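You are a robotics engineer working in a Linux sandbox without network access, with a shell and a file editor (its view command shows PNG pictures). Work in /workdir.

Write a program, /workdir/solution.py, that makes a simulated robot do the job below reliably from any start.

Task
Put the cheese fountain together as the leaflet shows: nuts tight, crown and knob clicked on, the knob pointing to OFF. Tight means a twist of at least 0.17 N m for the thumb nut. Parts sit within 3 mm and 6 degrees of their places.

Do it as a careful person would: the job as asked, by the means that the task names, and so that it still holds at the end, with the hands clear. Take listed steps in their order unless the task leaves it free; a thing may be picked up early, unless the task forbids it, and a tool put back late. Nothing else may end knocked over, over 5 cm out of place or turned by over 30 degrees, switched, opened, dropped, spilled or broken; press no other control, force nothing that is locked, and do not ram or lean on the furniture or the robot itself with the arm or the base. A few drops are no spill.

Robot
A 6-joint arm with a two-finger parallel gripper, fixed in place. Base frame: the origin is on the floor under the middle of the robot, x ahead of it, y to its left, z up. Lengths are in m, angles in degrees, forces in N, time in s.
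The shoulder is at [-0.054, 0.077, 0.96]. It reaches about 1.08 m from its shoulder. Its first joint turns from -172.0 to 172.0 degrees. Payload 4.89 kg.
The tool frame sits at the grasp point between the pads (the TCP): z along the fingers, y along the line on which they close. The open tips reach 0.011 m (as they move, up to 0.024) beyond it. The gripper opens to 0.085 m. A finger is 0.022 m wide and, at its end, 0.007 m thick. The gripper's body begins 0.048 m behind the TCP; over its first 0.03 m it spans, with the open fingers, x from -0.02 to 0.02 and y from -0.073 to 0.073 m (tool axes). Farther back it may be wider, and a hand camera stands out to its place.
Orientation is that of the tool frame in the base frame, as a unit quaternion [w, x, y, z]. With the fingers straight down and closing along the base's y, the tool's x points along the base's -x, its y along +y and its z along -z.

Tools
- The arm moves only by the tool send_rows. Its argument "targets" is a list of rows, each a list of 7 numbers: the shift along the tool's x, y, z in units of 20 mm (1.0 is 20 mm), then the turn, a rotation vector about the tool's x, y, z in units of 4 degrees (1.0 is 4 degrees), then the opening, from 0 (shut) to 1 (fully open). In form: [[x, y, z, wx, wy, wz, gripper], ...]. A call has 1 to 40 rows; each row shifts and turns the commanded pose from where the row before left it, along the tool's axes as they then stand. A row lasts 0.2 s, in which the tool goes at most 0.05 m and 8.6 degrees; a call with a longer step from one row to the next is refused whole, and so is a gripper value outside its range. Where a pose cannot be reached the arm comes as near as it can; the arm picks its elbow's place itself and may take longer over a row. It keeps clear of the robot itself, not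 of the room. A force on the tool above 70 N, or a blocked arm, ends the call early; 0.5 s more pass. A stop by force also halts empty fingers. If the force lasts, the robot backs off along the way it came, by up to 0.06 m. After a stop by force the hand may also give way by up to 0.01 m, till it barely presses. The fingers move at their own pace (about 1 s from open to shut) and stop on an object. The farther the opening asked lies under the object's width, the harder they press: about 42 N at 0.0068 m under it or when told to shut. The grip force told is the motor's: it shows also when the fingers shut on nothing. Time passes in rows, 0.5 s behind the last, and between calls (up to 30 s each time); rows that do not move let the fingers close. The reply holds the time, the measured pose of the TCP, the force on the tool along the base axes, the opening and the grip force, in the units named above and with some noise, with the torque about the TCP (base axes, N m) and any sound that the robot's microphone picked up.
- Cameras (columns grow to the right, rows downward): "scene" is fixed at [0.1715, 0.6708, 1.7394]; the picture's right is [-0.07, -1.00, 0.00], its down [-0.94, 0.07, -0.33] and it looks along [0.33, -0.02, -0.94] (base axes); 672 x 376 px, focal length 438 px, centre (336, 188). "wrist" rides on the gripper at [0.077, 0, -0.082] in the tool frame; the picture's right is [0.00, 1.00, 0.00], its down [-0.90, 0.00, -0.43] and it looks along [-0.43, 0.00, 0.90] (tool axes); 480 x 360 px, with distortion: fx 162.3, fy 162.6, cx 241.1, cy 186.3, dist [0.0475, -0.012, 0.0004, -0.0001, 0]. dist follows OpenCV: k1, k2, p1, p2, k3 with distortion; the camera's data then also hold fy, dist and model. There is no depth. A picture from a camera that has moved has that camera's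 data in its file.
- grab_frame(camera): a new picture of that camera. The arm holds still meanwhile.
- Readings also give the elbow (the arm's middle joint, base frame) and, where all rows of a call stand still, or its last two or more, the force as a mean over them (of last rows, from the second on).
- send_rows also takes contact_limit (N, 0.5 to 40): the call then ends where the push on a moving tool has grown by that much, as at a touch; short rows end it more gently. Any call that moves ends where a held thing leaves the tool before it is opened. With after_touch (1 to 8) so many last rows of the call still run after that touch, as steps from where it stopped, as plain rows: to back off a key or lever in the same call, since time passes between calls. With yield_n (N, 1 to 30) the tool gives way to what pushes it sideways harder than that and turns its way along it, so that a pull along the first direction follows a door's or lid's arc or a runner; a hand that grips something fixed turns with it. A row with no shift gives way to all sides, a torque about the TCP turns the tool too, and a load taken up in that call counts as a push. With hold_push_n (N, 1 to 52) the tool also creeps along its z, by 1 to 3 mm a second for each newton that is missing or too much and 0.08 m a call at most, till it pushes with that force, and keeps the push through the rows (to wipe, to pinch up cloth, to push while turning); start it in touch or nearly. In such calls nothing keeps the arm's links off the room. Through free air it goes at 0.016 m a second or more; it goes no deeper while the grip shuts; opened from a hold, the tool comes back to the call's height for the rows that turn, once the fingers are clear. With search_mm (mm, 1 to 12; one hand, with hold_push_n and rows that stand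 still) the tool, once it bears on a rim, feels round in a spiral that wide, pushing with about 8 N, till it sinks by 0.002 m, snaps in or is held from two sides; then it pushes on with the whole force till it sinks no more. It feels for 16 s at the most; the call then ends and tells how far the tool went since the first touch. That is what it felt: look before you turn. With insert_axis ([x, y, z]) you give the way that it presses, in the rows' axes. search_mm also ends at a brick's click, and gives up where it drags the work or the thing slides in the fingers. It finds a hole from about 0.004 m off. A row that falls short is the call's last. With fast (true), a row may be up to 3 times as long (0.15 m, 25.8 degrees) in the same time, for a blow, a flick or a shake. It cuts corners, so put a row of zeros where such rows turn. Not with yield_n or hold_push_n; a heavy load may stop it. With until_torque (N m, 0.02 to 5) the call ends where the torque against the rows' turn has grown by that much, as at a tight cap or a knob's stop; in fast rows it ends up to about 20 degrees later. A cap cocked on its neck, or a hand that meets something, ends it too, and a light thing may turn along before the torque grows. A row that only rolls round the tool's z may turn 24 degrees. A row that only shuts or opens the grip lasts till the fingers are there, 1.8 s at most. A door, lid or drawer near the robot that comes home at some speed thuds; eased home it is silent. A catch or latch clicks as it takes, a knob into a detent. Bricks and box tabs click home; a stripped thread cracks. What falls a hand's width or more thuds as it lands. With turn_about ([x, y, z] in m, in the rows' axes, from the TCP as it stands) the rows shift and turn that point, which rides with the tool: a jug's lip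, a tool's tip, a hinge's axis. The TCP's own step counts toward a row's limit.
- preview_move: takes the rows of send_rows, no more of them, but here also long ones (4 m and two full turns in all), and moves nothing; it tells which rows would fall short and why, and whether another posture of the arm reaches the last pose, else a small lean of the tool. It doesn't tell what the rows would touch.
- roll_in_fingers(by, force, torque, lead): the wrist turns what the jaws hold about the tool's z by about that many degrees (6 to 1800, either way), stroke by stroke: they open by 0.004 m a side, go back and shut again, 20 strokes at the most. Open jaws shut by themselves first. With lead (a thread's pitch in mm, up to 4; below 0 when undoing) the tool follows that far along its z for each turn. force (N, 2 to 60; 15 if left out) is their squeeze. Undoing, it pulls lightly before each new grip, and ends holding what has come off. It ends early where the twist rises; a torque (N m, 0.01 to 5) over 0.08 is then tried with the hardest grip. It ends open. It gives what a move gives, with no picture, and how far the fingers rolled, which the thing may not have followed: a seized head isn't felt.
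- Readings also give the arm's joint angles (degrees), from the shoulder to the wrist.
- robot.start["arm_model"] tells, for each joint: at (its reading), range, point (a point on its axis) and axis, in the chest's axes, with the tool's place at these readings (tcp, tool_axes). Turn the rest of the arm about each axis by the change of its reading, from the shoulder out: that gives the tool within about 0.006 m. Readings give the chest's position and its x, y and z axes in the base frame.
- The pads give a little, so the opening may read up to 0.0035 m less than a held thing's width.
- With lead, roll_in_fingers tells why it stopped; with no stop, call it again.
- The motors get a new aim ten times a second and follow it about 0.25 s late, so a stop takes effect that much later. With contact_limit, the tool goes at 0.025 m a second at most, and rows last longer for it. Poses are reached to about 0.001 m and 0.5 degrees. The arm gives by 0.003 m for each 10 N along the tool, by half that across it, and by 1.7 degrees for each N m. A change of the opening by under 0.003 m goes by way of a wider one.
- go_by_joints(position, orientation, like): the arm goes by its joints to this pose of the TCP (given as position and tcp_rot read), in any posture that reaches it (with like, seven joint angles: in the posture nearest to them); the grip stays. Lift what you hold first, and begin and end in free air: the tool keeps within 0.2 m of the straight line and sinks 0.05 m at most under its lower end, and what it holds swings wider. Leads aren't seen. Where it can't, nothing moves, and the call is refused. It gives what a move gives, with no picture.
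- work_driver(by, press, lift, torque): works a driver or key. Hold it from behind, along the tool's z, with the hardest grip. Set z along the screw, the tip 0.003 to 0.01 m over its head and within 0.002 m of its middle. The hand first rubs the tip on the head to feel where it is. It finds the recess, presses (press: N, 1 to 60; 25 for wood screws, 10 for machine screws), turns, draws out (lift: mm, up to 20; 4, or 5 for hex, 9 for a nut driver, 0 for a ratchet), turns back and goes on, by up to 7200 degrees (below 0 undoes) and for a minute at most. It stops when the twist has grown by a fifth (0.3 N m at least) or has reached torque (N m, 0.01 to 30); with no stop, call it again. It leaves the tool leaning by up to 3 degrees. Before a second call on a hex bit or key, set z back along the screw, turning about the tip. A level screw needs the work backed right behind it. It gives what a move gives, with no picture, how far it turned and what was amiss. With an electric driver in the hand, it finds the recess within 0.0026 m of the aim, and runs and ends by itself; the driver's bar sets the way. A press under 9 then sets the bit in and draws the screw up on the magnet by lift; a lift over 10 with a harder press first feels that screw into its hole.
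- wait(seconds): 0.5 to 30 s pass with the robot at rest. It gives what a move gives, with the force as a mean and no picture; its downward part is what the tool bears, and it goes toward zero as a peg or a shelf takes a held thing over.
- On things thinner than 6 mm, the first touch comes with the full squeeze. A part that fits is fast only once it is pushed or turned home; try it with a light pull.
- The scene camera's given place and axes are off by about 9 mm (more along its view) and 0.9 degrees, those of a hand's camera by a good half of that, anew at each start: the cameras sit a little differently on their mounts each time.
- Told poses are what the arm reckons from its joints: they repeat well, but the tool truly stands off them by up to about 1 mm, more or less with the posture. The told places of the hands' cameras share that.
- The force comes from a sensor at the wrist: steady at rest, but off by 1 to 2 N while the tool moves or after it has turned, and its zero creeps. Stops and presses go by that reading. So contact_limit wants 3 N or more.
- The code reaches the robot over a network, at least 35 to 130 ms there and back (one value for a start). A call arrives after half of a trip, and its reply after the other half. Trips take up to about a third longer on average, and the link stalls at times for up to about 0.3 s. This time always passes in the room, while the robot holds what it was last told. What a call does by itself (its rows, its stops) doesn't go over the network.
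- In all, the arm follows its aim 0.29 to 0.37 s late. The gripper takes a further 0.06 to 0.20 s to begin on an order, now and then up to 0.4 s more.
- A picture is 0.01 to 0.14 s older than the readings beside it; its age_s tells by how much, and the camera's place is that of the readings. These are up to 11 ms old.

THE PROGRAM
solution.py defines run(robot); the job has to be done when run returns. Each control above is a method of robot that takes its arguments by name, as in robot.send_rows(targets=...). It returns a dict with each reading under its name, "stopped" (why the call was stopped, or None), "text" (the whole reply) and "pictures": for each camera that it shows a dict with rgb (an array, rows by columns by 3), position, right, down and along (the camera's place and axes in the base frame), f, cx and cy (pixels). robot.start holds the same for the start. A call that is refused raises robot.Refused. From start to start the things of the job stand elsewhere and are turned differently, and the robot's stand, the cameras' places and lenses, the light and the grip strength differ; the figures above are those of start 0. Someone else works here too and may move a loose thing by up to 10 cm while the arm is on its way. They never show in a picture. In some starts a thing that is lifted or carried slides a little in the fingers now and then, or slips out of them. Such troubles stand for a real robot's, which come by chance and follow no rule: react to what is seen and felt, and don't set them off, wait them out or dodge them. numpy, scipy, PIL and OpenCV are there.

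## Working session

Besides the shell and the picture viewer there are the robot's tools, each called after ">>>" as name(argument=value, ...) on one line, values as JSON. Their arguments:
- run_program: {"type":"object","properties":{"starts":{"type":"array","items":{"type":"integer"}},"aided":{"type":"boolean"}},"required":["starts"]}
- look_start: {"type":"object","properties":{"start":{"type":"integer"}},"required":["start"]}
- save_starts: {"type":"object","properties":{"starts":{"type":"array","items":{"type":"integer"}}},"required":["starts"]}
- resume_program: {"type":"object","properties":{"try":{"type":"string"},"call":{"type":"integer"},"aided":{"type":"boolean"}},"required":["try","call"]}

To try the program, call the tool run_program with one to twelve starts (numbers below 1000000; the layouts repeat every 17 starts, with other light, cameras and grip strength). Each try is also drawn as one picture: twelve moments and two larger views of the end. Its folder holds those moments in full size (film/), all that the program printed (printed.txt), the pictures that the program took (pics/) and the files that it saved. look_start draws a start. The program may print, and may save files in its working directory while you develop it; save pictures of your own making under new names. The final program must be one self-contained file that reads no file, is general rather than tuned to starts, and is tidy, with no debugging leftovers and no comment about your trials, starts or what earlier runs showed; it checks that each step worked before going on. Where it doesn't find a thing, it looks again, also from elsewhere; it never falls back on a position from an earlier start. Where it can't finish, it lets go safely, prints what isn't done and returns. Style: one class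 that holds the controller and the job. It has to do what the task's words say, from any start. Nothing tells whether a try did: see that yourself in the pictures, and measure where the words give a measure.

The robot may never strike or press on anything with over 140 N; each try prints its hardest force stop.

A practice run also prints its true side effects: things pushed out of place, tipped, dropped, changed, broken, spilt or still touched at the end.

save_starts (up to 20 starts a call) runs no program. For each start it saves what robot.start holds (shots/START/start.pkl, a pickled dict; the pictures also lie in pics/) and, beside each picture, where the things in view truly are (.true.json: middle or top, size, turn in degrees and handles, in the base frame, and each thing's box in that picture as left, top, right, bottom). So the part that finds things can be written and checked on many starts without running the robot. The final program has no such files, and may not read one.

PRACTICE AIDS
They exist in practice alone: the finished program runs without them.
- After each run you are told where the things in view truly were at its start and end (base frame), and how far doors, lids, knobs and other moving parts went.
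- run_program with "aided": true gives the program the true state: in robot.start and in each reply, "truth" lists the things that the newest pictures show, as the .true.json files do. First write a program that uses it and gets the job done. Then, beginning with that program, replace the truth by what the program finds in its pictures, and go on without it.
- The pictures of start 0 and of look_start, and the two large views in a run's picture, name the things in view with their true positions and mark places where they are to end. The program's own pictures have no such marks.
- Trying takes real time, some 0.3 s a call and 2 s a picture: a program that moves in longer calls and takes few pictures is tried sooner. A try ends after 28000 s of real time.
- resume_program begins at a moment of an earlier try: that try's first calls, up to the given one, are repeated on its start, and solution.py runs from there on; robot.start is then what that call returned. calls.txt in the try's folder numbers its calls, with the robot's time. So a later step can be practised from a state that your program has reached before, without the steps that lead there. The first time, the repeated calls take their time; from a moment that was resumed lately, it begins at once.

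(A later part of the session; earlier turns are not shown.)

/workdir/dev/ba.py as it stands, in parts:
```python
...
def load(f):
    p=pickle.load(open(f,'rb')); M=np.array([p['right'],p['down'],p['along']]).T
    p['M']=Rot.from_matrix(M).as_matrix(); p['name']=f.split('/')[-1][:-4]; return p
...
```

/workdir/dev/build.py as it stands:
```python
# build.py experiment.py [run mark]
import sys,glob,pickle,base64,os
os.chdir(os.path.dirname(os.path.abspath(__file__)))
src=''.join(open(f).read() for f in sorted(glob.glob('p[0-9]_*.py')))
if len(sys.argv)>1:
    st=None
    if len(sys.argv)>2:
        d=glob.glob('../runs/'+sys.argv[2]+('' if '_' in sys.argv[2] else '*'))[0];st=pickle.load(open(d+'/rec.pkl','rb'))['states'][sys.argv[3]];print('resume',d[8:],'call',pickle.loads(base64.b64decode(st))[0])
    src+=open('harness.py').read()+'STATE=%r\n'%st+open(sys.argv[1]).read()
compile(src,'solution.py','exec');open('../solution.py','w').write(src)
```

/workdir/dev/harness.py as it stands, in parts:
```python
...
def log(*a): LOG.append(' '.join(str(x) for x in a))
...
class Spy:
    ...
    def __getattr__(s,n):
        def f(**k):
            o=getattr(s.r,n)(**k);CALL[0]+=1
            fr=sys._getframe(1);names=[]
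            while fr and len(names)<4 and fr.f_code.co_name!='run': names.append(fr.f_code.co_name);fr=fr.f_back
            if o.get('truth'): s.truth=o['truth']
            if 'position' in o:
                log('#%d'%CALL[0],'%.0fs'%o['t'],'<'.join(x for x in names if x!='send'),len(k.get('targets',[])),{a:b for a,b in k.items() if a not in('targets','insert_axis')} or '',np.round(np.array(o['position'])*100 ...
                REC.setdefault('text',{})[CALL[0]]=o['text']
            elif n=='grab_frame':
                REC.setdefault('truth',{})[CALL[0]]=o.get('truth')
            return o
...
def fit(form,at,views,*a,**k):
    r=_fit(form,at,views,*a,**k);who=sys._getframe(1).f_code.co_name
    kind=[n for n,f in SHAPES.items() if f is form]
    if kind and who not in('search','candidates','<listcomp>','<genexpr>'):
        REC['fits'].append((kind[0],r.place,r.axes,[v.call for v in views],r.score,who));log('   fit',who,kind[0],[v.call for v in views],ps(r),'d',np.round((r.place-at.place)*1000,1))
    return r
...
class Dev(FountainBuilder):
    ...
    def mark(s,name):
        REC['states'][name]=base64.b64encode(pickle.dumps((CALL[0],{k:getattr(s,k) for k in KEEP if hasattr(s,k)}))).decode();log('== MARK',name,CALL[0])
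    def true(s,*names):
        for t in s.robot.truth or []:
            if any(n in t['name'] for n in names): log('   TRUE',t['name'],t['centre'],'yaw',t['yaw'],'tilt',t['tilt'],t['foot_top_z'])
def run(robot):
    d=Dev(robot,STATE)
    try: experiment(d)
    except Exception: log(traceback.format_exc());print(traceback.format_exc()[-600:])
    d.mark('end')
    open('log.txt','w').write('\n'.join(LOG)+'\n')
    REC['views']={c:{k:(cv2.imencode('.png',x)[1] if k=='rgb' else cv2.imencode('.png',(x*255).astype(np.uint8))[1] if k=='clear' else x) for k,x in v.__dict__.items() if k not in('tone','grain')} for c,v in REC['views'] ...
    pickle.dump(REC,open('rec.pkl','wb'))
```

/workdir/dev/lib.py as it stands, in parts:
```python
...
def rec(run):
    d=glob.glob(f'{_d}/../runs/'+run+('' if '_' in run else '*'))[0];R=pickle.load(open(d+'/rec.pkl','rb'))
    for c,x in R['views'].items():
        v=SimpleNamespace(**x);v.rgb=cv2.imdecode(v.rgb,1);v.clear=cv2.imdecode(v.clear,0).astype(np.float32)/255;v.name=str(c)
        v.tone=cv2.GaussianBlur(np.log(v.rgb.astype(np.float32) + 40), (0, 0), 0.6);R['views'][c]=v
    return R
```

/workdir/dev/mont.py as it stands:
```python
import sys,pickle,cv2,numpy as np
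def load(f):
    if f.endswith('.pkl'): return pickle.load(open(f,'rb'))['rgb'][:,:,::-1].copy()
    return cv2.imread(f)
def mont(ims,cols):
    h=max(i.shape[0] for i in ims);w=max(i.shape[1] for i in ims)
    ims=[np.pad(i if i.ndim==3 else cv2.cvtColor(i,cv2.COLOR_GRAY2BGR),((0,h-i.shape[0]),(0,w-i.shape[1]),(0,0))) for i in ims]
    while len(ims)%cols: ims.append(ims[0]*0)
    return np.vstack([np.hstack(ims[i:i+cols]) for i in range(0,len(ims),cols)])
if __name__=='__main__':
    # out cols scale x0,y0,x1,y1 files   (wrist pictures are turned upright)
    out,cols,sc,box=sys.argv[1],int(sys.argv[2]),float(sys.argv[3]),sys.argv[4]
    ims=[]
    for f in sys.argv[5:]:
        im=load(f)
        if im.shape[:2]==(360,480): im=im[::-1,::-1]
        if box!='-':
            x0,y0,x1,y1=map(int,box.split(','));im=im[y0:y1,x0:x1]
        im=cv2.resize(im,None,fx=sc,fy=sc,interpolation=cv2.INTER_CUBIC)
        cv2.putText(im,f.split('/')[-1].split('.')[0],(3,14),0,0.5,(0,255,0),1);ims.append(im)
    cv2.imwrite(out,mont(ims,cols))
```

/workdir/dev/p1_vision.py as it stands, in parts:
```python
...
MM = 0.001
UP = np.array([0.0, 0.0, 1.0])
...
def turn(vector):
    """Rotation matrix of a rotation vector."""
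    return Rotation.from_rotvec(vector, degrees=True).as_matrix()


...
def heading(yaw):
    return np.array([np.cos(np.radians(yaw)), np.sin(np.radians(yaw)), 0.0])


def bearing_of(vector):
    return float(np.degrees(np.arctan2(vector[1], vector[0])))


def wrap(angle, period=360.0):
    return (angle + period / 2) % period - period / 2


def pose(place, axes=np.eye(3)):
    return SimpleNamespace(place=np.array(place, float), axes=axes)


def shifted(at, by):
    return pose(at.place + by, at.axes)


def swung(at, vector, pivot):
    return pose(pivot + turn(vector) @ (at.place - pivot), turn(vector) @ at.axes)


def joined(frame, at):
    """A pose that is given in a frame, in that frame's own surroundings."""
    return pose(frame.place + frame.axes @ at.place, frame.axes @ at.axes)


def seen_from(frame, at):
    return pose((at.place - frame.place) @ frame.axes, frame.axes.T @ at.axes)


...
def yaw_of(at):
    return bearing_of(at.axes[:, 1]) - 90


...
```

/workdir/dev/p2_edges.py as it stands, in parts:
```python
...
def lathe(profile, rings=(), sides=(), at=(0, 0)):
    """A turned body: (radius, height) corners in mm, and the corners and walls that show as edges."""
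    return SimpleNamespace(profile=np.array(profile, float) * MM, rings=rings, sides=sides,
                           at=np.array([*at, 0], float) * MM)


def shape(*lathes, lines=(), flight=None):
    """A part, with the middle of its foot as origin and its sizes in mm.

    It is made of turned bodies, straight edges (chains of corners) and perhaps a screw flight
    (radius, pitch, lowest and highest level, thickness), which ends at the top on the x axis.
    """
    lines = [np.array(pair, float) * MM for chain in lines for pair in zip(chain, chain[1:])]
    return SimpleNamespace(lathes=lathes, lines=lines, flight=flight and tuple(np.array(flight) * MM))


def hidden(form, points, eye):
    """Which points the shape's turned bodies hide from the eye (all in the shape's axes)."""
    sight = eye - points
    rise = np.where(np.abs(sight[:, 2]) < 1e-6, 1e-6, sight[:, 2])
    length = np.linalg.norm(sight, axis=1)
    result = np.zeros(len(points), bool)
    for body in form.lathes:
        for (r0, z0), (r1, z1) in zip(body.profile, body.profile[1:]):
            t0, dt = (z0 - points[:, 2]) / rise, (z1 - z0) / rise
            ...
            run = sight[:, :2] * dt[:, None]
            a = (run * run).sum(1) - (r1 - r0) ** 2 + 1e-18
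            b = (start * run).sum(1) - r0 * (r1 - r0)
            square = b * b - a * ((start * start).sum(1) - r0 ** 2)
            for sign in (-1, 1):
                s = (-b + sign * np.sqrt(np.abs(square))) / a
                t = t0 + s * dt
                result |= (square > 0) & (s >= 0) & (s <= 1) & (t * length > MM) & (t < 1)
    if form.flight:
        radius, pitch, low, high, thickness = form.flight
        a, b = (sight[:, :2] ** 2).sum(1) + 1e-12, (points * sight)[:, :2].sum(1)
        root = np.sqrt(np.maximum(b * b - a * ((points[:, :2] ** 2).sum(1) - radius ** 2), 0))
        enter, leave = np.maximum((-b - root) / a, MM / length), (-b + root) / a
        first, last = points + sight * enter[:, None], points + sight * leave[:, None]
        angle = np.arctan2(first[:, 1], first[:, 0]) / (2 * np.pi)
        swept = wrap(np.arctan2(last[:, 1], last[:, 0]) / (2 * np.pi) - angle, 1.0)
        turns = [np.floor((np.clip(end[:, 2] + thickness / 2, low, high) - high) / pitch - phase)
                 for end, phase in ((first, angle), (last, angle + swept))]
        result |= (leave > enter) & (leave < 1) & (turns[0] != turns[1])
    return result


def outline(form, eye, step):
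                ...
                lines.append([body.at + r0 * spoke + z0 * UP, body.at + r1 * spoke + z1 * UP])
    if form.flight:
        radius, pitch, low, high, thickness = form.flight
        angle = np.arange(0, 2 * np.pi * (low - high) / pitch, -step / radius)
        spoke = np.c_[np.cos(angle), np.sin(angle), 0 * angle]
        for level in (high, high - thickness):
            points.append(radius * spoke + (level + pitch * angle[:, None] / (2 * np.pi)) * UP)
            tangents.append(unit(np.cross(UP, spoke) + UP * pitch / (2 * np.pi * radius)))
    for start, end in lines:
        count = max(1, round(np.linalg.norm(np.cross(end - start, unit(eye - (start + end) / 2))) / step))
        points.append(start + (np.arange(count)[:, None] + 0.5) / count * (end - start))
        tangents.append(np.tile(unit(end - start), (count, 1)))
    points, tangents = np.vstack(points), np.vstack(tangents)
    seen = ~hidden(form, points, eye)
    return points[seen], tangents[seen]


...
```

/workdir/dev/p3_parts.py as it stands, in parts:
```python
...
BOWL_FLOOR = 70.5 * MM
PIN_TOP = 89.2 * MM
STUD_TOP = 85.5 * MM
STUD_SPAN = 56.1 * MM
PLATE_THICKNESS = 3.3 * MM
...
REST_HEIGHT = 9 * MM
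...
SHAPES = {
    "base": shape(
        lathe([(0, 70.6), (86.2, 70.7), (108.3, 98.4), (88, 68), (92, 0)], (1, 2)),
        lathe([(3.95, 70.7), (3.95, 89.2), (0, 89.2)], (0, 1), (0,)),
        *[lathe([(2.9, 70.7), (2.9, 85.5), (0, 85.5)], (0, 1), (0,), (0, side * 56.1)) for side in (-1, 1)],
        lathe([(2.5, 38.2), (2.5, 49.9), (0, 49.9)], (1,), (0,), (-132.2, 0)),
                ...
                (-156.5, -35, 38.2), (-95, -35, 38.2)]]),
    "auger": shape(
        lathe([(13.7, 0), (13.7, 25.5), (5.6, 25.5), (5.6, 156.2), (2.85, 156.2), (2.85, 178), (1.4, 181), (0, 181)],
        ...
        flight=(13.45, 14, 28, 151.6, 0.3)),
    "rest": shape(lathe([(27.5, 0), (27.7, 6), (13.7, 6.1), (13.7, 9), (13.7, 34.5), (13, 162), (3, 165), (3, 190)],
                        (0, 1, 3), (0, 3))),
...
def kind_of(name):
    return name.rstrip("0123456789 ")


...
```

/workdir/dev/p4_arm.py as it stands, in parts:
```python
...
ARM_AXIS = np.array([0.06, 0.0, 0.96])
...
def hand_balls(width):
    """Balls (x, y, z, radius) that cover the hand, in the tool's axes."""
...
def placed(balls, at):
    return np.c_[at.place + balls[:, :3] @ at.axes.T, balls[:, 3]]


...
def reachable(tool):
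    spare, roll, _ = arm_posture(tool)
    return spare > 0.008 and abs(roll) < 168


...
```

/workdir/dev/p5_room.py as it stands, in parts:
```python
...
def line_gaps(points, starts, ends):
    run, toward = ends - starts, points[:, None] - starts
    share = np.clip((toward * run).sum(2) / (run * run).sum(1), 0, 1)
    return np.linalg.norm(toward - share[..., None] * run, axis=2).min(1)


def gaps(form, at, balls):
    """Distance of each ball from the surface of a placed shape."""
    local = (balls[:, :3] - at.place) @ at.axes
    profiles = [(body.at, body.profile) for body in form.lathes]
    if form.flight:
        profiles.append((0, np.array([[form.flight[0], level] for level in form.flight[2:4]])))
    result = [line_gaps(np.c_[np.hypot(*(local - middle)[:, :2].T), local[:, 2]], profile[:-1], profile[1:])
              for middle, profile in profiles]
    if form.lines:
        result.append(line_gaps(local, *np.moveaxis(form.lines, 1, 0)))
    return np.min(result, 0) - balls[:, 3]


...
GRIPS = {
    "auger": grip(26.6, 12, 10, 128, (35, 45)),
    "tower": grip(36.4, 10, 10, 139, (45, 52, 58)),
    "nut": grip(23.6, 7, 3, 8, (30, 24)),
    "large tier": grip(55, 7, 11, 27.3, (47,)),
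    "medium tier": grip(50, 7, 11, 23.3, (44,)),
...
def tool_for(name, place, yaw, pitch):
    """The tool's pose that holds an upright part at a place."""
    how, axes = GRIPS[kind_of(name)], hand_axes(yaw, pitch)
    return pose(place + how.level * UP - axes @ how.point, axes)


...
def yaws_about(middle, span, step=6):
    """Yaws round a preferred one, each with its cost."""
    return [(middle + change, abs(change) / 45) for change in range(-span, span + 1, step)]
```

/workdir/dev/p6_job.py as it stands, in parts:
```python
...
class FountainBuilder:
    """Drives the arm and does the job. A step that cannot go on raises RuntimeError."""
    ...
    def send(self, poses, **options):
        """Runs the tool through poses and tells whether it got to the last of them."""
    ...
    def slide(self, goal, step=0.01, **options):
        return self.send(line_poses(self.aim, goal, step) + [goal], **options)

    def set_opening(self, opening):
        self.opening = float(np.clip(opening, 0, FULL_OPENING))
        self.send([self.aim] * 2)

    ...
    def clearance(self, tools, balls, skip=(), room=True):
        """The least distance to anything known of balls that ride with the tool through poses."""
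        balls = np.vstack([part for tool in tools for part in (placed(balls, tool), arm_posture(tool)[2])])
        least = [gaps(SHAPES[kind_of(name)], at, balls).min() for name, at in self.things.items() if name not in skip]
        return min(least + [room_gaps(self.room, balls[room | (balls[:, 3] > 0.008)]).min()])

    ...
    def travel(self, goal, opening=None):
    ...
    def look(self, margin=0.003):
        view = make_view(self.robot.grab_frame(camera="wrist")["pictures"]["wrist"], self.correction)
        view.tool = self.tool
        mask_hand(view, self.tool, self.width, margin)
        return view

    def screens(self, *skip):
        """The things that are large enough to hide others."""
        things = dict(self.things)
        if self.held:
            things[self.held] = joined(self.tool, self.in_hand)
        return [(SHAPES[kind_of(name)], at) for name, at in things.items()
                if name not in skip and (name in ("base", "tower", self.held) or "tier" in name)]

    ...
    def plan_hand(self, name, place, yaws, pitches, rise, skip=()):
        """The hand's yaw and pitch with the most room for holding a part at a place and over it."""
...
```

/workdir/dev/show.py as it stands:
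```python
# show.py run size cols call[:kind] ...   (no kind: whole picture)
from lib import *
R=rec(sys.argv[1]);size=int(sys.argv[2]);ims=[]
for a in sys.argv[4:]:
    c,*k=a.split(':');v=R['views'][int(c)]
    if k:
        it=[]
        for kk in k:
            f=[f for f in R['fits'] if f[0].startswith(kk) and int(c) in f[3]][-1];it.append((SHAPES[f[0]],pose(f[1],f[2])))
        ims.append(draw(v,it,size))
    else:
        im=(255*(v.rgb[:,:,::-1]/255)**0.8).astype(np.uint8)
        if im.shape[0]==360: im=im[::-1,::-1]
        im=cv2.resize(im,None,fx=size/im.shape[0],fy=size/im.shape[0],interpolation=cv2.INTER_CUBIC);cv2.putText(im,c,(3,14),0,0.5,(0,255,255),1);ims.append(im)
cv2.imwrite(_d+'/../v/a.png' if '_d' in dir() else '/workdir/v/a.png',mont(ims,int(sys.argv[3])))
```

```bash
cd /workdir/dev && cp p2_edges.py old_p2_flight.txt && python3 - <<'EOF'
import re
s=open('p3_parts.py').read()
a=s.index('    "auger": shape(');b=s.index('    "rest": shape(')
s=s[:a]+'''    "auger": shape(lathe([(13.7, 0), (13.7, 25.5), (13, 142), (5.6, 150), (5.6, 156.2), (2.85, 156.2), (2.85, 178),
                          (1.4, 181), (0, 181)], (0, 4, 7), (0, 5, 6))),
'''+s[b:]
s=s.replace('PIN_TOP = 89.2','PIN_TOP = 90.7')
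open('p3_parts.py','w').write(s)
s=open('p2_edges.py').read()
a=s.index('def shape(');b=s.index('def hidden(')
s=s[:a]+'''def shape(*lathes, lines=()):
    """A part made of turned bodies and straight edges (chains of corners in mm), its foot's middle as origin."""
    lines = [np.array(pair, float) * MM for corners in lines for pair in zip(corners, corners[1:])]
    return SimpleNamespace(lathes=lathes, lines=lines)


'''+s[b:]
a=s.index('    if form.flight:');b=s.index('    return result',a);s=s[:a]+s[b:]
a=s.index('    if form.flight:');b=s.index('    for start, end in lines',a);s=s[:a]+s[b:]
open('p2_edges.py','w').write(s)
s=open('p5_room.py').read()
a=s.index('    profiles = [');b=s.index('    if form.lines:')
s=s[:a]+'''    result = [line_gaps(np.c_[np.hypot(*(local - body.at)[:, :2].T), local[:, 2]], body.profile[:-1], body.profile[1:])
              for body in form.lathes]
'''+s[b:]
open('p5_room.py','w').write(s)
s=open('p6_job.py').read()
s=s.replace('''

def run(robot):''','''
    def pick(self, name, yaws=None):
        how, stand = GRIPS[kind_of(name)], "rest" if name == "auger" else name
        form, at = SHAPES[kind_of(stand)], self.things[stand]
        slack = (3, 3, 0.3, 0, 0, 3 * (name == "tower"))
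        yaws = yaws or yaws_about(bearing_of(at.place - ARM_AXIS), 150)
        yaw, pitch = self.plan_hand(name, at.place + (name == "auger") * REST_HEIGHT * UP, yaws, how.pitches, 0.04, (stand,))

        def grasp(at):
            return tool_for(name, at.place + (name == "auger") * REST_HEIGHT * UP, yaw, pitch)

        back = -0.06 * grasp(at).axes[:, 2] if name in ("auger", "tower") else 0.04 * UP
        self.travel(shifted(grasp(at), back), how.opening)
        views = [self.look()]
        at = fit(form, at, views, slack, self.screens(stand))
        self.slide(grasp(at), contact_limit=4)
        views.append(self.look())
        at = fit(form, at, views, slack, self.screens(stand))
        if name == "auger":
            at = shifted(at, REST_HEIGHT * UP)
        self.set_opening(how.width + 0.004)
        self.set_opening(0)
        del self.things[stand]
        self.held, self.in_hand = name, seen_from(self.tool, at)
        self.in_hand.place[1] = 0
        self.slide(shifted(self.aim, 0.035 * UP))
        self.see_held([self.look()])

    def part(self):
        return joined(self.tool, self.in_hand)

    def see_held(self, views):
        how = GRIPS[kind_of(self.held)]
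        about = pose(joined(self.tool, pose(how.point)).place + 0.008 * UP, turn(yaw_of(self.tool) * UP))
        at = fit(SHAPES[kind_of(self.held)], self.part(), views, (0.5, 0.3, 0.3, 0.3, 1, self.held == "tower"), about=about)
        self.in_hand = seen_from(self.tool, at)

    def force(self):
        self.send([self.aim] * 3)
        return np.array(self.reply["mean force"])

    def tool_at(self, seat):
        """The tool's pose that puts the held part at a pose."""
        return joined(seat, seen_from(self.in_hand, pose(np.zeros(3))))

    def bring(self, host, offset, mouth, yaw):
        """Carries the held part to just over its seat on a host."""
        def seat():
            part = joined(pose(np.zeros(3), turn((yaw - yaw_of(self.aim)) * UP) @ self.aim.axes), self.in_hand)
            spin = yaw_of(part)
            if self.held == "tower":
                spin += wrap(yaw_of(self.things[host]) - spin, 180)
            return pose(joined(self.things[host], pose(offset)).place, turn(spin * UP))

        self.travel(self.tool_at(shifted(seat(), (mouth + 0.025) * UP)))
        views = []
        for over in (0.006, 0.003):
            views.append(self.look())
            self.things[host] = fit(SHAPES[host], self.things[host], views, (3, 3, 0.3, 0, 0, 1), self.screens(host))
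            self.see_held(views[-1:])
            self.slide(self.tool_at(shifted(seat(), (mouth + over) * UP)))
        self.centre_on(seat().place)
        return seat()

    def centre_on(self, place):
        for _ in range(4):
            miss = (place - self.part().place) * [1, 1, 0]
            if np.abs(miss).max() < 0.55 * MM:
                break
            self.send([shifted(self.aim, 0.8 * miss * (np.abs(miss) > 0.55 * MM))] * 2)

    def sink(self, depth, limit=4, step=0.002):
        count = int(np.ceil(depth / step))
        return self.send([shifted(self.aim, -depth * (k + 1) / count * UP) for k in range(count)], contact_limit=limit)

    def let_go(self):
        name, at = self.held, self.part()
        self.set_opening(GRIPS[kind_of(name)].opening)
        self.held, self.things[name] = None, at


def run(robot):''')
open('p6_job.py','w').write(s)
EOF
sed -i "s/'joints allow' not in a/'joints allow' not in a and 'stopped' not in a/; s/(o\['stopped'\] or '')\[:70\]/(o['stopped'] or '').replace('the force on the tool changed by as much as was asked','CONTACT').split('; the commanded')[0]/" harness.py
cat > x3.py <<'EOF'
def down(s,seat,tries=4,limit=4):
    f0=s.force()
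    for i in range(tries):
        s.sink(s.part().place[2]-seat.place[2]+0.003,limit);f=s.force()-f0
        miss=s.part().place-seat.place;give=s.part().place-joined(s.aim,s.in_hand).place
        log('DOWN',s.held,miss*1000,'give',give*1000,'f',f)
        if miss[2]<0.0015: return True
        s.send([shifted(s.aim,(give+f*0.0002)*[1,1,0])]*2)
def experiment(s):
    s.pick('auger');s.true('auger')
    base=s.things['base']
    seat=s.bring('base',BOWL_FLOOR*UP,PIN_TOP-BOWL_FLOOR,yaw_of(base))
    down(s,seat);s.sink(0.004,8,0.001);s.let_go();s.slide(shifted(s.aim,-0.06*s.aim.axes[:,2]))
    v=[s.look()];fit(SHAPES['auger'],s.things['auger'],v,(0.3,0.3,0.3,2,2,0));s.true('auger')
    s.mark('auger')
    t=s.things['tower'];y=bearing_of(t.place-ARM_AXIS)
    s.pick('tower',yaws_about(y,60));s.true('tower')
    yaw=yaw_of(base)+wrap(yaw_of(s.tool)-yaw_of(s.part()),180)
    seat=s.bring('base',BOWL_FLOOR*UP,0.165,yaw);s.true('tower','auger')
    s.mark('tower over')
    if down(s,shifted(seat,0.023*UP)):
        v=[s.look()];s.things['base']=fit(SHAPES['base'],s.things['base'],v,(3,3,0.3,0,0,1),s.screens('base'));s.see_held(v);s.true('tower')
        down(s,seat);s.sink(0.004,8,0.001);s.let_go();s.slide(shifted(s.aim,-0.06*s.aim.axes[:,2]))
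        v=[s.look()];s.things['tower']=fit(SHAPES['tower'],s.things['tower'],v,(1,1,0.3,0,0,1));s.true('tower','base')
EOF
python3 build.py x3.py 008 survey
```

```text
resume 008_start0 call 20
```

>>> resume_program(try="008_start0", call=20, aided=true)

```text
start 0: the program ran to its end; ended at 121 s after 47 calls; force stops 0; side effects: none; picture: runs/010_start0/film.png
truly, at the start (base frame, m): fountain base middle [0.465, 0.741, 0.789], turned -45.0 degrees; auger middle [0.667, 0.576, 0.839], turned -48.0 degrees; fountain tower middle [0.698, 0.658, 0.824], turned -42.0 degrees; large fountain tier middle [0.387, 0.94, 0.758], turned -45.0 degrees; medium fountain tier middle [0.265, 0.866, 0.756], turned -44.0 degrees; small fountain tier middle [0.279, 0.708, 0.755], turned -46.0 degrees; auger bearing middle [0.584, 0.477, 0.757], turned 8.0 degrees; thumb nut middle [0.494, 0.497, 0.751], turned 20.0 degrees; thumb nut middle [0.494, 0.563, 0.751], turned 146.0 degrees; fountain crown middle [0.583, 0.628, 0.753], turned -60.0 degrees; heat knob middle [0.383, 0.575, 0.749], turned -103.0 degrees
truly, at the end (base frame, m): fountain base middle [0.465, 0.741, 0.789], turned -45.0 degrees; auger middle [0.482, 0.758, 0.9], turned -46.0 degrees; fountain tower middle [0.482, 0.758, 0.894], turned -44.0 degrees; large fountain tier middle [0.387, 0.94, 0.758], turned -45.0 degrees; medium fountain tier middle [0.265, 0.866, 0.756], turned -44.0 degrees; small fountain tier middle [0.279, 0.708, 0.755], turned -46.0 degrees; auger bearing middle [0.584, 0.477, 0.757], turned 8.0 degrees; thumb nut middle [0.494, 0.497, 0.751], turned 20.0 degrees; fountain crown middle [0.583, 0.628, 0.753], turned -60.0 degrees; fountain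 leaflet middle [0.636, 0.965, 0.873], turned -48.0 degrees; auger rest middle [0.667, 0.576, 0.754], turned -48.0 degrees; mild dip cup middle [0.723, 0.507, 0.774], turned 55.0 degrees; mild dip cup middle [0.665, 0.438, 0.774], turned 105.0 degrees; hot dip cup middle [0.6, 0.38, 0.774], turned 5.0 degrees; hot dip cup middle [0.79, 0.568, 0.774], turned -45.0 degrees
```

```bash
cd /workdir && cat > dev/L <<'EOF'
#!/bin/bash
cat /workdir/runs/$1*/log.txt | sed -e 's/<experiment//; s/  */ /g; s/\[ /[/g; s/ \]/]/g; s/, /,/g; s/contact_limit/cl/'
EOF
chmod +x dev/L; dev/L 010 | grep -v 'bearing\|auger rest'
```

```text
#21 35s travel<pick 26 [637. 548.1 951.9] F [0.6,1.2,1.9] T [-0.25,0.18,-0.05] w50.3 g0 
 fit pick rest [22] [666.2 575. 740.4] t[-0. -0.] y0.0 s0.59 d [-0. -0.5 0.]
#23 39s slide<pick 9 {'cl': 4} [662. 571.8 902.7] F [-0.2,-0.4,-0.5] T [0.08,-0.04,0.04] w50.3 g0 
 fit pick rest [22,24] [666.4 575.2 740.5] t[-0. -0.] y0.0 s0.63 d [0.3 0.1 0.1]
#25 40s set_opening<pick 2 [662. 571.8 902.7] F [-0.09,-0.46,-0.48] T [0.09,-0.02,0.04] w30.3 g0 
#26 42s set_opening<pick 2 [662. 571.8 902.8] F [-0.26,-0.67,-0.09] T [0.07,0.02,0.04] w26.3 g41 
#27 44s slide<pick 7 [662. 571.6 937.8] F [0.6,-0.1,-1.2] T [0.05,0.05,0.04] w26.3 g42 
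 fit see_held auger [28] [666.2 575.1 784.3] t[-0. 0.1] y-0.0 s0.48 d [0.2 -0.3 -0.2]
 TRUE auger [0.667,0.576,0.875] yaw -48.0 tilt 0 [0.784,0.965]
#29 48s travel<bring 18 [477.2 754.2 1009.9] F [0.1,-0.2,-0.2] T [0.0,0.05,0.02] w26.3 g42 
 fit bring base [30] [481.5 758.1 740.5] t[0. -0.] y45.9 s0.47 d [0.5 0.4 0.1]
 fit see_held auger [30] [481.3 758.7 856.4] t[-0.1 -0.3] y1.9 s0.35 d [0.2 0.4 -0.]
#31 50s slide<bring 5 [477.5 754.3 991.] F [-0.1,-0.4,-0.9] T [0.09,-0.03,0.04] w26.3 g41 
 fit bring base [30,32] [481.7 758.2 740.5] t[0. -0.] y46.4 s0.47 d [0.2 0.1 0.1]
 fit see_held auger [32] [481.8 758. 837.5] t[-0.2 0.1] y1.9 s0.30 d [0.4 0.7 0.]
#33 52s slide<bring 2 [477.5 754.6 987.7] F [-0.5,-0.6,-0.5] T [0.08,-0.06,0.02] w26.3 g42 
#34 53s force<down 3 [477.5 754.6 987.8] F [-0.35,-0.42,-0.37] T [0.06,-0.03,0.01] w26.3 g42 
#35 56s sink<down 14 {'cl': 4} [477.9 753.9 963.6] F [1.3,0.0,3.2] T [-0.02,-0.11,0.02] w26.3 g42 
#36 58s force<down 3 [477.8 753.9 963.6] F [0.84,-0.13,3.19] T [0.02,-0.06,0.04] w26.3 g42 
DOWN auger [0.15 0.1 -0.94] give [0.15 0.1 2.12] f [1.19 0.29 3.56]
#37 59s sink 4 {'cl': 8} [477.5 753.5 963.6] F [0.4,-1.1,8.0] T [0.06,-0.09,0.02] w26.3 g42 
#38 61s set_opening<let_go 2 [477.4 753.4 963.6] F [0.05,0.18,0.18] T [-0.03,0.0,-0.01] w51.1 g0 
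#39 63s slide 9 [453.3 729.8 1007.4] F [0.2,0.2,-0.3] T [0.0,0.02,-0.02] w50.7 g0 
 fit experiment auger [40] [481.7 758.2 810.1] t[-0.3 -0.5] y2.0 s0.30 d [-0.1 -0. -0.]
 TRUE auger [0.482,0.758,0.9] yaw -46.0 tilt 0 [0.81,0.991]
== MARK auger 40
#41 68s travel<pick 17 [660.3 620. 945.4] F [-1.0,0.3,0.8] T [-0.09,-0.03,-0.07] w57.0 g0 
 fit pick tower [42] [696.6 657.3 740.4] t[0. 0.] y48.1 s0.51 d [-0.3 -0.2 -0.]
#43 72s slide<pick 9 {'cl': 4} [689.2 650.3 903.1] F [0.0,-1.0,-0.5] T [0.14,-0.05,0.07] w57.0 g0 
 fit pick tower [42,44] [696.8 657.3 740.2] t[0. 0.] y48.1 s0.51 d [0.2 0. -0.2]
#45 74s set_opening<pick 2 [689.2 650.3 903.1] F [0.11,-1.09,-0.79] T [0.16,-0.08,0.07] w40.7 g0 
#46 75s set_opening<pick 2 [689.3 650.2 903.3] F [0.31,-1.17,-0.28] T [0.11,-0.05,0.05] w36.6 g42 
#47 77s slide<pick 7 [689.6 650.5 937.7] F [0.1,-0.3,-2.8] T [0.06,-0.05,-0.01] w36.6 g42 
 fit see_held tower [48] [696.4 657.1 774.6] t[0.1 0.2] y48.1 s0.50 d [-0.4 -1. 0.1]
 TRUE fountain tower [0.698,0.658,0.858] yaw -42.0 tilt 0 [0.774,0.942]
#49 84s travel<bring 26 [474.3 750.9 1164.9] F [-0.3,-0.3,-2.2] T [0.03,-0.05,-0.01] w36.6 g42 
 fit bring base [50] [481.3 758.3 740.5] t[0. -0.] y46.4 s0.25 d [-0.4 0.1 -0.]
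 fit see_held tower [50] [481.6 758. 1001.5] t[-0. -0.] y46.8 s0.52 d [-0. 0.8 -0.3]
#51 86s slide<bring 5 [473.4 751.8 1145.7] F [0.0,-0.7,-1.6] T [0.05,0.01,0.05] w36.6 g41 
 fit bring base [50,52] [481.1 758.2 740.5] t[0. -0.] y46.4 s0.23 d [-0.2 -0.1 -0.]
 fit see_held tower [52] [480.5 758.6 982.5] t[0.1 0.1] y46.3 s0.53 d [-0.1 -0. 0.2]
#53 87s slide<bring 2 [473.3 750.7 1142.3] F [-0.2,-0.2,-2.3] T [0.05,-0.03,-0.01] w36.6 g42 
#54 88s centre_on<bring 2 [473.6 752. 1142.5] F [0.0,0.1,-2.8] T [0.05,-0.05,-0.01] w36.6 g42 
#55 90s centre_on<bring 2 [473.8 751. 1142.4] F [-0.4,-0.4,-2.7] T [0.08,-0.11,-0.02] w36.6 g42 
 TRUE auger [0.482,0.758,0.9] yaw -46.0 tilt 0 [0.81,0.991]
 TRUE fountain tower [0.482,0.759,1.063] yaw -44.0 tilt 0 [0.979,1.147]
== MARK tower over 55
#56 91s force<down 3 [473.8 751.1 1142.2] F [-0.33,-0.31,-2.65] T [0.09,-0.09,0.0] w36.6 g42 
#57 100s sink<down 40 {'cl': 4} [473.9 750.6 1063.4] F [0.4,-0.5,-1.0] T [-0.04,0.12,0.07] w36.6 g42 
#58 107s sink<down 35 {'cl': 4} [473.7 750.4 994.1] F [0.1,0.2,-2.2] T [-0.01,0.01,0.01] w36.6 g42 
#59 109s force<down 3 [473.7 750.4 994.3] F [-0.02,0.16,-2.15] T [0.02,-0.01,0.01] w36.6 g42 
DOWN tower [-0.23 -0.96 -2.86] give [-0.74 -0.98 0.18] f [0.31 0.47 0.5]
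 fit experiment base [60] [481.7 757.9 740.4] t[0. -0.] y47.2 s0.41 d [0.6 -0.3 -0.1]
 fit see_held tower [60] [481.3 757.7 830.9] t[-0. -0.] y46.5 s0.55 d [0.4 0.4 -0.3]
 TRUE fountain tower [0.482,0.758,0.915] yaw -44.0 tilt 0 [0.831,0.999]
#61 110s force<down 3 [473.7 750.4 994.3] F [-0.14,0.09,-2.03] T [0.03,-0.02,0.0] w36.6 g42 
#62 113s sink<down 12 {'cl': 4} [473.5 750.6 973.3] F [0.3,0.3,2.0] T [-0.06,-0.05,-0.01] w36.6 g41 
#63 114s force<down 3 [473.4 750.6 973.3] F [0.42,0.08,2.29] T [-0.02,-0.04,0.0] w36.6 g41 
DOWN tower [-0.23 -0.05 -1.14] give [-1.16 -0.49 2.04] f [0.56 -0.01 4.32]
#64 116s sink 4 {'cl': 8} [473.3 750.4 973.3] F [0.5,0.5,8.7] T [-0.05,0.03,0.01] w36.6 g42 
#65 118s set_opening<let_go 2 [473.2 750.4 973.3] F [-0.1,0.45,-0.19] T [-0.06,0.0,-0.04] w56.2 g0 
#66 121s slide 9 [442.9 721.4 1010.7] F [-0.3,0.1,-0.7] T [0.07,-0.06,-0.05] w56.2 g0 
 fit experiment tower [67] [481.3 758.1 810.] t[-0.2 -0.3] y46.2 s0.38 d [0. -0.4 0.1]
 TRUE fountain base [0.465,0.741,0.789] yaw -45.0 tilt 0 [0.74,0.838]
 TRUE fountain tower [0.482,0.758,0.894] yaw -44.0 tilt 0 [0.81,0.978]
== MARK end 67
```

```bash
cd /workdir/dev && cat > m12.py <<'EOF'
from lib import *
import base64
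R=rec('010');s=FountainBuilder.__new__(FountainBuilder);s.__dict__.update(pickle.loads(base64.b64decode(R['states']['end']))[1])
base=s.things['base']
for side in (-1,1):
  p=joined(base,pose([0,side*STUD_SPAN,BOWL_FLOOR+PLATE_THICKNESS])).place
  print('side',side,list(range(-108,109,18)))
  for pitch in (15,20,25,30,35,40):
    T=[tool_for('nut',p,yaw_of(base)-side*90+d,pitch) for d in range(-108,109,18)]
    b=hand_balls(0.032);b=b[b[:,2]<0.005]
    print(pitch,' '.join('%5.1f%s'%(s.clearance([t],b)*1000,' ' if reachable(t) else '!') for t in T))
EOF
python3 m12.py
sed -n '1,/^def experiment/p' x3.py | head -n -1 > xcommon.py
cat xcommon.py - > x4.py <<'EOF'
def experiment(s):
    s.pick('nut 1');s.true('nut');s.mark('held')
    base=s.things['base']
    seat=s.bring('base',np.array([0,-STUD_SPAN,BOWL_FLOOR+PLATE_THICKNESS]),STUD_TOP+0.001-BOWL_FLOOR-PLATE_THICKNESS,yaw_of(base)+90+54)
    s.look();s.true('nut');s.mark('over')
    down(s,seat,2);s.look();s.true('nut')
    s.mark('on')
    for k in range(3):
        pivot=s.part().place
        for j in range(3):
            s.send([swung(s.aim,-6*i*UP,pivot) for i in range(1,7)],until_torque=0.2);log('TURN',(s.part().place-seat.place)*1000,s.force())
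        s.look();s.true('nut')
        s.set_opening(0.032)
        s.send([swung(s.aim,7.2*i*UP,pivot) for i in range(1,16)]);v=[s.look()];s.true('nut');fit(SHAPES['nut'],pose(pivot),v,(1,1,1,0,0,0))
        s.set_opening(0.0215);down(s,seat,1)
EOF
python3 build.py x4.py 010 end
```

```text
side -1 [-108, -90, -72, -54, -36, -18, 0, 18, 36, 54, 72, 90, 108]
15  -9.7   -9.6   -6.3    4.5    3.9    3.0    4.4    3.1    3.7    5.1   -5.8!  -8.8!  -9.3!
20  -8.4   -5.7   -2.8    8.8   12.4   13.4   15.2   13.6   12.4    9.2!  -2.2!  -5.2!  -9.4!
25  -9.1   -6.5    0.9   10.6   17.2   19.7   19.7   19.7   17.4!  10.9!   1.5!  -6.9!  -9.5!
30  -6.3   -6.4    4.6   12.2   17.0   18.5   19.7   18.5   17.0!  12.4!   5.3!  -7.0!  -6.5!
35  -6.6   -4.8    6.4   13.8   13.9   14.9   17.6   14.9   13.9!  14.0!   6.6!  -4.1!  -6.5!
40  -6.5   -1.8    7.5   11.2   10.5   11.3   13.9   11.3   10.5!  11.2!   7.8!  -1.1!  -6.0!
side 1 [-108, -90, -72, -54, -36, -18, 0, 18, 36, 54, 72, 90, 108]
15  -9.6!  -8.9!  -6.2!   4.7!   3.4!   2.8!   4.2    2.7    3.6    4.1   -6.7   -9.5   -9.4 
20  -9.2!  -5.2!  -2.6!   8.7!  12.1!  13.3!  14.9!  13.2   12.1    8.4   -3.2   -5.7   -8.4 
25  -9.4!  -6.6!   1.1!  10.3!  16.8!  19.7!  19.7!  19.7   16.6   10.0    0.5   -6.6   -9.2 
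30  -6.5!  -6.6!   4.9!  11.9!  17.0!  18.5!  19.7!  18.5   17.0   11.6    4.2   -6.0   -6.2 
35  -6.3!  -4.5!   6.0!  13.4!  13.9!  14.9!  17.6!  14.9   13.9   13.2    5.8   -5.2   -7.0 
40  -5.8!  -1.5!   7.2!  11.2!  10.5!  11.3!  13.9!  11.3   10.5   11.2    6.9   -2.2   -6.6 
resume 010_start0 call 67
```

```bash
cd /workdir/dev && cat > m12.py <<'EOF'
from lib import *
import base64
R=rec('010');s=FountainBuilder.__new__(FountainBuilder);s.__dict__.update(pickle.loads(base64.b64decode(R['states']['end']))[1])
base=s.things['base'];side=-1
p=joined(base,pose([0,side*STUD_SPAN,BOWL_FLOOR+PLATE_THICKNESS])).place
print('side',side,list(range(-132,30,12)))
b=hand_balls(0.030);b=b[b[:,2]<0.005]
for pitch in (40,45,50,55,60):
    T=[tool_for('nut',p,yaw_of(base)-side*90+d,pitch) for d in range(-132,30,12)]
    print(pitch,' '.join('%4.0f/%2.0f%s'%(gaps(SHAPES['tower'],s.things['tower'],placed(b,t)).min()*1000,gaps(SHAPES['base'],base,placed(b,t)).min()*1000,' ' if reachable(t) else '!') for t in T))
for st in (0,2,8,10,1,16):
    T=json.load(open(f'../shots/{st}/pics/000_scene.true.json'))['things']
    bb=T[0];y=bb['yaw']+90;B=pose(np.array([*bb['centre'][:2],.74])+0.0245*heading(y),turn([0,0,y]))
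    print(st,round(np.hypot(*(B.place-ARM_AXIS)[:2]),3),[[max([d for d in range(-120,100,3) if reachable(tool_for('nut',joined(B,pose([0,side*STUD_SPAN,0.086])).place,y-side*(90+d),pitch))]+[-999]) for pitch in (20,30,40,50)] for side in(-1,1)])
EOF
python3 m12.py
```

```text
side -1 [-132, -120, -108, -96, -84, -72, -60, -48, -36, -24, -12, 0, 12, 24]
40   -7/ 6    -7/ 7    -6/14    -6/15     3/13     8/12    13/12    18/11    18/11    18/11    18/12    17/14    17/12    17/11!
45   -7/-6    -7/-1    -6/ 8    -3/12     5/10     9/ 9    14/ 9    16/ 8    16/ 7    17/ 8    16/ 9    16/10    16/ 9    16/ 8!
50   -7/-16    -7/-4    -6/ 7    -0/ 9     5/ 6    10/ 5    15/ 5    15/ 5    15/ 4    15/ 4    15/ 5    15/ 6    14/ 5    14/ 4!
55   -7/-8    -7/ 1    -6/ 9     1/ 6     6/ 3    11/ 2    13/ 2    13/ 1    13/ 1    13/ 1    13/ 1    13/ 2    13/ 1    13/ 1!
60   -7/-3    -7/ 7    -6/ 5     2/ 2     7/-1    12/-2    11/-1    11/-3    11/-3    12/-3    11/-3    12/-3    11/-3    11/-3!
0 0.868 [[42, 27, 21, 18], [-9, -15, -15, -18]]
2 0.885 [[27, 18, 15, 12], [-15, -18, -21, -21]]
8 0.895 [[12, 9, 6, 3], [-15, -15, -15, -18]]
10 0.883 [[33, 24, 21, 15], [-21, -21, -24, -24]]
1 0.807 [[75, 54, 39, 30], [42, 15, 6, 0]]
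16 0.739 [[81, 78, 75, 60], [99, 99, 24, 9]]
```

```bash
cd /workdir/dev && sed -i 's/yaw_of(base)+90+54/yaw_of(base)+90+8/; s/for j in range(3)/for j in range(2)/; s/range(1,16)/range(1,11)/; s/for k in range(3)/for k in range(4)/' x4.py && python3 build.py x4.py 010 end
```

```text
resume 010_start0 call 67
```

>>> resume_program(try="010_start0", call=67, aided=true)

```text
start 0: the program ran to its end; ended at 213 s after 69 calls; force stops 0; side effects: none; picture: runs/011_start0/film.png
truly, at the start (base frame, m): fountain base middle [0.465, 0.741, 0.789], turned -45.0 degrees; auger middle [0.667, 0.576, 0.839], turned -48.0 degrees; fountain tower middle [0.698, 0.658, 0.824], turned -42.0 degrees; large fountain tier middle [0.387, 0.94, 0.758], turned -45.0 degrees; medium fountain tier middle [0.265, 0.866, 0.756], turned -44.0 degrees; small fountain tier middle [0.279, 0.708, 0.755], turned -46.0 degrees; auger bearing middle [0.584, 0.477, 0.757], turned 8.0 degrees; thumb nut middle [0.494, 0.497, 0.751], turned 20.0 degrees; thumb nut middle [0.494, 0.563, 0.751], turned 146.0 degrees; fountain crown middle [0.583, 0.628, 0.753], turned -60.0 degrees; heat knob middle [0.383, 0.575, 0.749], turned -103.0 degrees
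truly, at the end (base frame, m): fountain base middle [0.465, 0.741, 0.789], turned -45.0 degrees; auger middle [0.482, 0.758, 0.9], turned -46.0 degrees; fountain tower middle [0.482, 0.758, 0.894], turned -44.0 degrees; large fountain tier middle [0.387, 0.94, 0.758], turned -45.0 degrees; medium fountain tier middle [0.265, 0.866, 0.756], turned -44.0 degrees; small fountain tier middle [0.279, 0.708, 0.755], turned -46.0 degrees; auger bearing middle [0.584, 0.477, 0.757], turned 8.0 degrees; thumb nut middle [0.494, 0.497, 0.751], turned 20.0 degrees; thumb nut middle [0.491, 0.686, 0.821], turned 124.0 degrees; fountain crown middle [0.583, 0.628, 0.753], turned -60.0 degrees; heat knob middle [0.383, 0.575, 0.749], turned -103.0 degrees; auger rest middle [0.667, 0.576, 0.754], turned -48.0 degrees; fountain leaflet middle [0.636, 0.965, 0.873], turned -48.0 degrees; mild dip cup middle [0.665, 0.438, 0.774], turned 105.0 degrees; hot dip cup middle [0.6, 0.38, 0.774], turned 5.0 degrees
```

```bash
cd /workdir && dev/L 011 | grep -v 'nut .0.494,0.497\|force'
```

```text
#68 124s travel<pick 9 [486.4 554.5 812.1] F [1.4,0.0,-1.1] T [0.08,0.14,0.04] w37.4 g0 
 fit pick nut [69] [493.1 562.6 740.4] t[-0. -0.] y0.0 s0.55 d [-0.1 -0.4 -0.]
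#70 127s slide<pick 8 {'cl': 4} [486.2 554.4 772.2] F [0.2,-0.1,0.0] T [0.02,0.03,0.03] w37.4 g0 
 fit pick nut [69,71] [493.2 562.8 740.4] t[-0. -0.] y0.0 s0.57 d [0.1 0.2 0.]
#72 128s set_opening<pick 2 [486.2 554.4 772.2] F [0.01,-0.12,-0.06] T [0.04,-0.03,0.01] w27.4 g0 
#73 130s set_opening<pick 2 [486.2 554.4 772.3] F [-0.16,-0.23,-0.02] T [0.0,-0.08,-0.04] w24.8 g42 
#74 132s slide<pick 7 [486.3 554.2 806.8] F [0.3,-0.1,-1.0] T [0.06,-0.01,0.0] w24.8 g42 
 fit see_held nut [75] [493.2 563.2 775.2] t[-0.1 -0.2] y0.0 s0.41 d [0.3 0.3 0.2]
 TRUE thumb nut [0.494,0.563,0.786] yaw 146.0 tilt 0 [0.775,0.797]
== MARK held 75
#76 139s travel<bring 29 [530.8 712.4 884.5] F [4.5,-0.4,-4.0] T [0.25,0.81,0.08] w24.8 g42 
 fit bring base [77] [480.5 758. 740.5] t[0. -0.] y45.2 s0.56 d [-1.2 0.1 0.1]
 fit see_held nut [77] [521.3 718.8 852.9] t[0.2 0.1] y-267.5 s0.39 d [-0.2 0. 0.1]
#78 140s slide<bring 5 [528.3 711.3 865.4] F [4.5,-0.2,-3.4] T [0.21,0.76,0.11] w24.8 g42 
 fit bring base [77,79] [480.5 757.9 740.6] t[0. -0.] y45.0 s0.58 d [-0. -0.1 0.1]
 fit see_held nut [79] [518.7 717.7 833.8] t[0.4 -0.] y-267.5 s0.36 d [-0.1 0. -0.]
#80 142s slide<bring 2 [528.4 711.5 862.4] F [4.8,-0.5,-3.7] T [0.25,0.82,0.08] w24.8 g42 
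#81 143s centre_on<bring 2 [529.4 711.4 862.5] F [4.3,0.0,-4.1] T [0.21,0.79,0.09] w24.8 g42 
 TRUE thumb nut [0.52,0.718,0.841] yaw -121.0 tilt 1 [0.83,0.852]
== MARK over 82
#84 146s sink<down 10 {'cl': 4} [529.8 711.3 857.1] F [1.1,0.1,1.0] T [-0.04,-0.03,0.0] w24.8 g42 stopped in row 5: CONTACT 
DOWN nut 1 [0.13 -0.52 11.04] give [-0.73 -0.52 0.08] f [-4.09 0.31 5.18]
#86 148s down 2 [529.3 710.8 857.7] F [1.8,1.7,1.6] T [0.09,-0.13,-0.05] w24.8 g42 
#87 149s sink<down 8 {'cl': 4} [529.4 710.9 857.8] F [1.2,0.7,0.6] T [0.04,-0.09,-0.03] w24.8 g42 stopped in row 3: CONTACT 
DOWN nut 1 [-1.53 -1.02 11.86] give [-0.84 -0.56 0.9] f [-2.81 0.92 4.91]
#89 152s down 2 [527.1 710. 858.2] F [0.3,0.6,-0.1] T [-0.05,0.1,0.06] w24.8 g42 
 TRUE thumb nut [0.518,0.716,0.837] yaw -121.0 tilt 1 [0.826,0.848]
== MARK on 90
#91 154s experiment 6 {'until_torque': 0.2} [521.3 705.3 858.4] F [-1.3,-0.6,4.8] T [-0.07,-0.2,-0.07] w24.8 g42 
TURN [-2.83 -2.46 12.22] [-1.07 0. 4.51]
#93 157s experiment 6 {'until_torque': 0.2} [514.8 703.5 858.4] F [-1.7,-0.6,4.3] T [0.03,-0.22,-0.05] w24.8 g41 
TURN [-2.19 -3.88 12.25] [-1.72 -0.06 4.07]
 TRUE thumb nut [0.518,0.714,0.837] yaw 167.0 tilt 1 [0.826,0.848]
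#96 160s set_opening 2 [514.7 703.6 857.3] F [-1.9,0.13,2.64] T [-0.15,-0.26,-0.11] w31.4 g0 
#97 162s experiment 10 [526.1 709.6 857.1] F [1.2,-0.4,-1.9] T [0.13,0.26,-0.01] w31.4 g0 
 TRUE thumb nut [0.49,0.686,0.821] yaw 124.0 tilt 180 [0.81,0.832]
 fit experiment nut [98] [518. 717.6 827.1] t[-0. 0.] y-0.0 s-0.07 d [0.3 1.3 0.7]
#99 164s set_opening 2 [526.2 709.5 857.2] F [1.45,-0.73,-1.2] T [0.16,0.22,-0.03] w21.5 g0 
#101 167s sink<down 8 {'cl': 4} [527.1 709.8 843.4] F [-0.3,0.6,0.9] T [-0.11,-0.08,0.03] w21.5 g0 
DOWN nut 1 [-2.54 -2.41 -2.67] give [-0.45 -1.58 0.39] f [-1.37 1.07 1.73]
#103 171s experiment 6 {'until_torque': 0.2} [522.3 704.6 843.8] F [-1.6,0.2,0.9] T [-0.1,-0.23,-0.09] w21.5 g0 
TURN [-1.74 -3.14 -2.38] [-1.43 -0.03 0.89]
#105 174s experiment 6 {'until_torque': 0.2} [516. 702.9 843.8] F [-2.4,-0.1,1.5] T [-0.1,-0.27,-0.15] w21.5 g0 
TURN [-1. -4.58 -2.39] [-1.85 0.02 1.51]
 TRUE thumb nut [0.49,0.686,0.821] yaw 124.0 tilt 180 [0.81,0.832]
#108 177s set_opening 2 [516. 703. 843.9] F [-1.69,0.07,1.52] T [-0.14,-0.14,-0.08] w31.4 g0 
#109 179s experiment 10 [526. 708.6 844.5] F [1.7,-0.6,-1.5] T [0.14,0.31,-0.01] w31.4 g0 
 TRUE thumb nut [0.49,0.686,0.821] yaw 124.0 tilt 180 [0.81,0.832]
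 fit experiment nut [110] [517.9 717.6 812.3] t[0. 0.] y0.0 s0.07 d [0.3 1.8 0.6]
#111 181s set_opening 2 [526. 708.6 844.3] F [1.4,-0.27,-1.66] T [0.13,0.27,0.0] w21.5 g0 
#113 183s sink<down 1 {'cl': 4} [527.2 708.5 843.3] F [0.2,-0.1,0.3] T [0.01,0.01,0.01] w21.5 g0 
DOWN nut 1 [-2.34 -3.35 -2.85] give [-0.25 -2.52 1.46] f [-1.26 0.27 1.85]
#115 186s experiment 6 {'until_torque': 0.2} [522.9 704.5 843.3] F [-1.1,0.2,2.0] T [-0.17,-0.18,-0.04] w21.5 g0 
TURN [-1.25 -3.18 -2.85] [-0.91 0.14 1.7]
#117 189s experiment 6 {'until_torque': 0.2} [516.2 702.5 843.4] F [-1.8,-0.3,1.0] T [-0.03,-0.2,-0.07] w21.5 g0 
TURN [-0.86 -4.92 -2.77] [-1.88 -0.21 1.16]
 TRUE thumb nut [0.49,0.686,0.821] yaw 124.0 tilt 180 [0.81,0.832]
#120 192s set_opening 2 [516.3 702.5 843.5] F [-1.97,-0.09,1.27] T [-0.05,-0.2,-0.08] w31.4 g0 
#121 194s experiment 10 [525.5 707.8 842.7] F [1.2,-0.2,-1.5] T [0.12,0.23,0.02] w31.4 g0 
 TRUE thumb nut [0.49,0.686,0.821] yaw 124.0 tilt 180 [0.81,0.832]
 fit experiment nut [122] [517.9 715.9 812.5] t[0. 0.] y0.0 s0.05 d [0.1 1. 0.9]
#123 196s set_opening 2 [525.8 708.8 842.7] F [1.18,-0.46,-1.43] T [0.09,0.21,0.01] w21.5 g0 
DOWN nut 1 [-3.66 -3.12 -3.46] give [-1.57 -2.28 0.85] f [0.01 -0.05 -0.03]
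#126 201s experiment 6 {'until_torque': 0.2} [521.4 702.7 842.4] F [-1.4,0.5,1.3] T [-0.15,-0.21,-0.04] w21.5 g0 
TURN [-2.84 -5.09 -3.77] [-1.52 0.45 1.14]
#128 204s experiment 6 {'until_torque': 0.2} [514.4 701. 842.8] F [-2.2,-0.2,1.4] T [-0.09,-0.23,-0.13] w21.5 g0 
TURN [-2.59 -6.28 -3.32] [-1.76 0.08 1.48]
 TRUE thumb nut [0.49,0.686,0.821] yaw 124.0 tilt 180 [0.81,0.832]
#131 207s set_opening 2 [514.5 701.1 842.9] F [-1.75,0.07,1.59] T [-0.11,-0.25,-0.14] w31.4 g0 
#132 209s experiment 10 [525.8 708.2 842.8] F [1.2,0.5,-1.5] T [0.02,0.24,0.03] w31.4 g0 
 TRUE thumb nut [0.491,0.686,0.821] yaw 124.0 tilt 180 [0.81,0.832]
 fit experiment nut [133] [514.7 714.1 812.5] t[-0. -0.] y-0.0 s0.11 d [-1.8 -1. 1.5]
#134 211s set_opening 2 [525.9 708.2 842.7] F [1.57,-0.06,-1.28] T [0.03,0.27,0.03] w21.5 g0 
DOWN nut 1 [-3.61 -3.64 -3.43] give [-1.52 -2.81 0.88] f [-0.14 -0.05 0.04]
== MARK end 136
```

```bash
cd /workdir/dev && python3 show.py 011 400 4 71:nut 75:nut 77:nut 79:nut 79:base 82 && cat xcommon.py - > x4.py <<'EOF'
def experiment(s):
    base=s.things['base'];seat=joined(base,pose([0,-STUD_SPAN,BOWL_FLOOR+PLATE_THICKNESS]))
    def st(t): f=s.force();log(t,(s.part().place-seat.place)*1000,'aim',(joined(s.aim,s.in_hand).place-seat.place)*1000,f)
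    s.sink(0.008,4,0.001);st('SINK');s.send([shifted(s.aim,-0.002*UP)]*2);st('PRESS');s.look();s.true('nut')
    s.mark('on')
    for k in range(4):
        pivot=s.part().place
        for j in range(2):
            s.send([shifted(swung(s.aim,-6*i*UP,pivot),-0.00005*i*UP) for i in range(1,7)]);st('TURN')
        s.look();s.true('nut')
        s.set_opening(0.032)
        s.send([swung(s.aim,7.2*i*UP,pivot) for i in range(1,11)]);v=[s.look()];s.true('nut');a=fit(SHAPES['nut'],pose(pivot),v,(1,1,1,0,0,0))
        if a.score<0.2: break
        s.set_opening(0.0215);st('GRIP')
EOF
python3 build.py x4.py 011 over
```

```text
resume 011_start0 call 82
```

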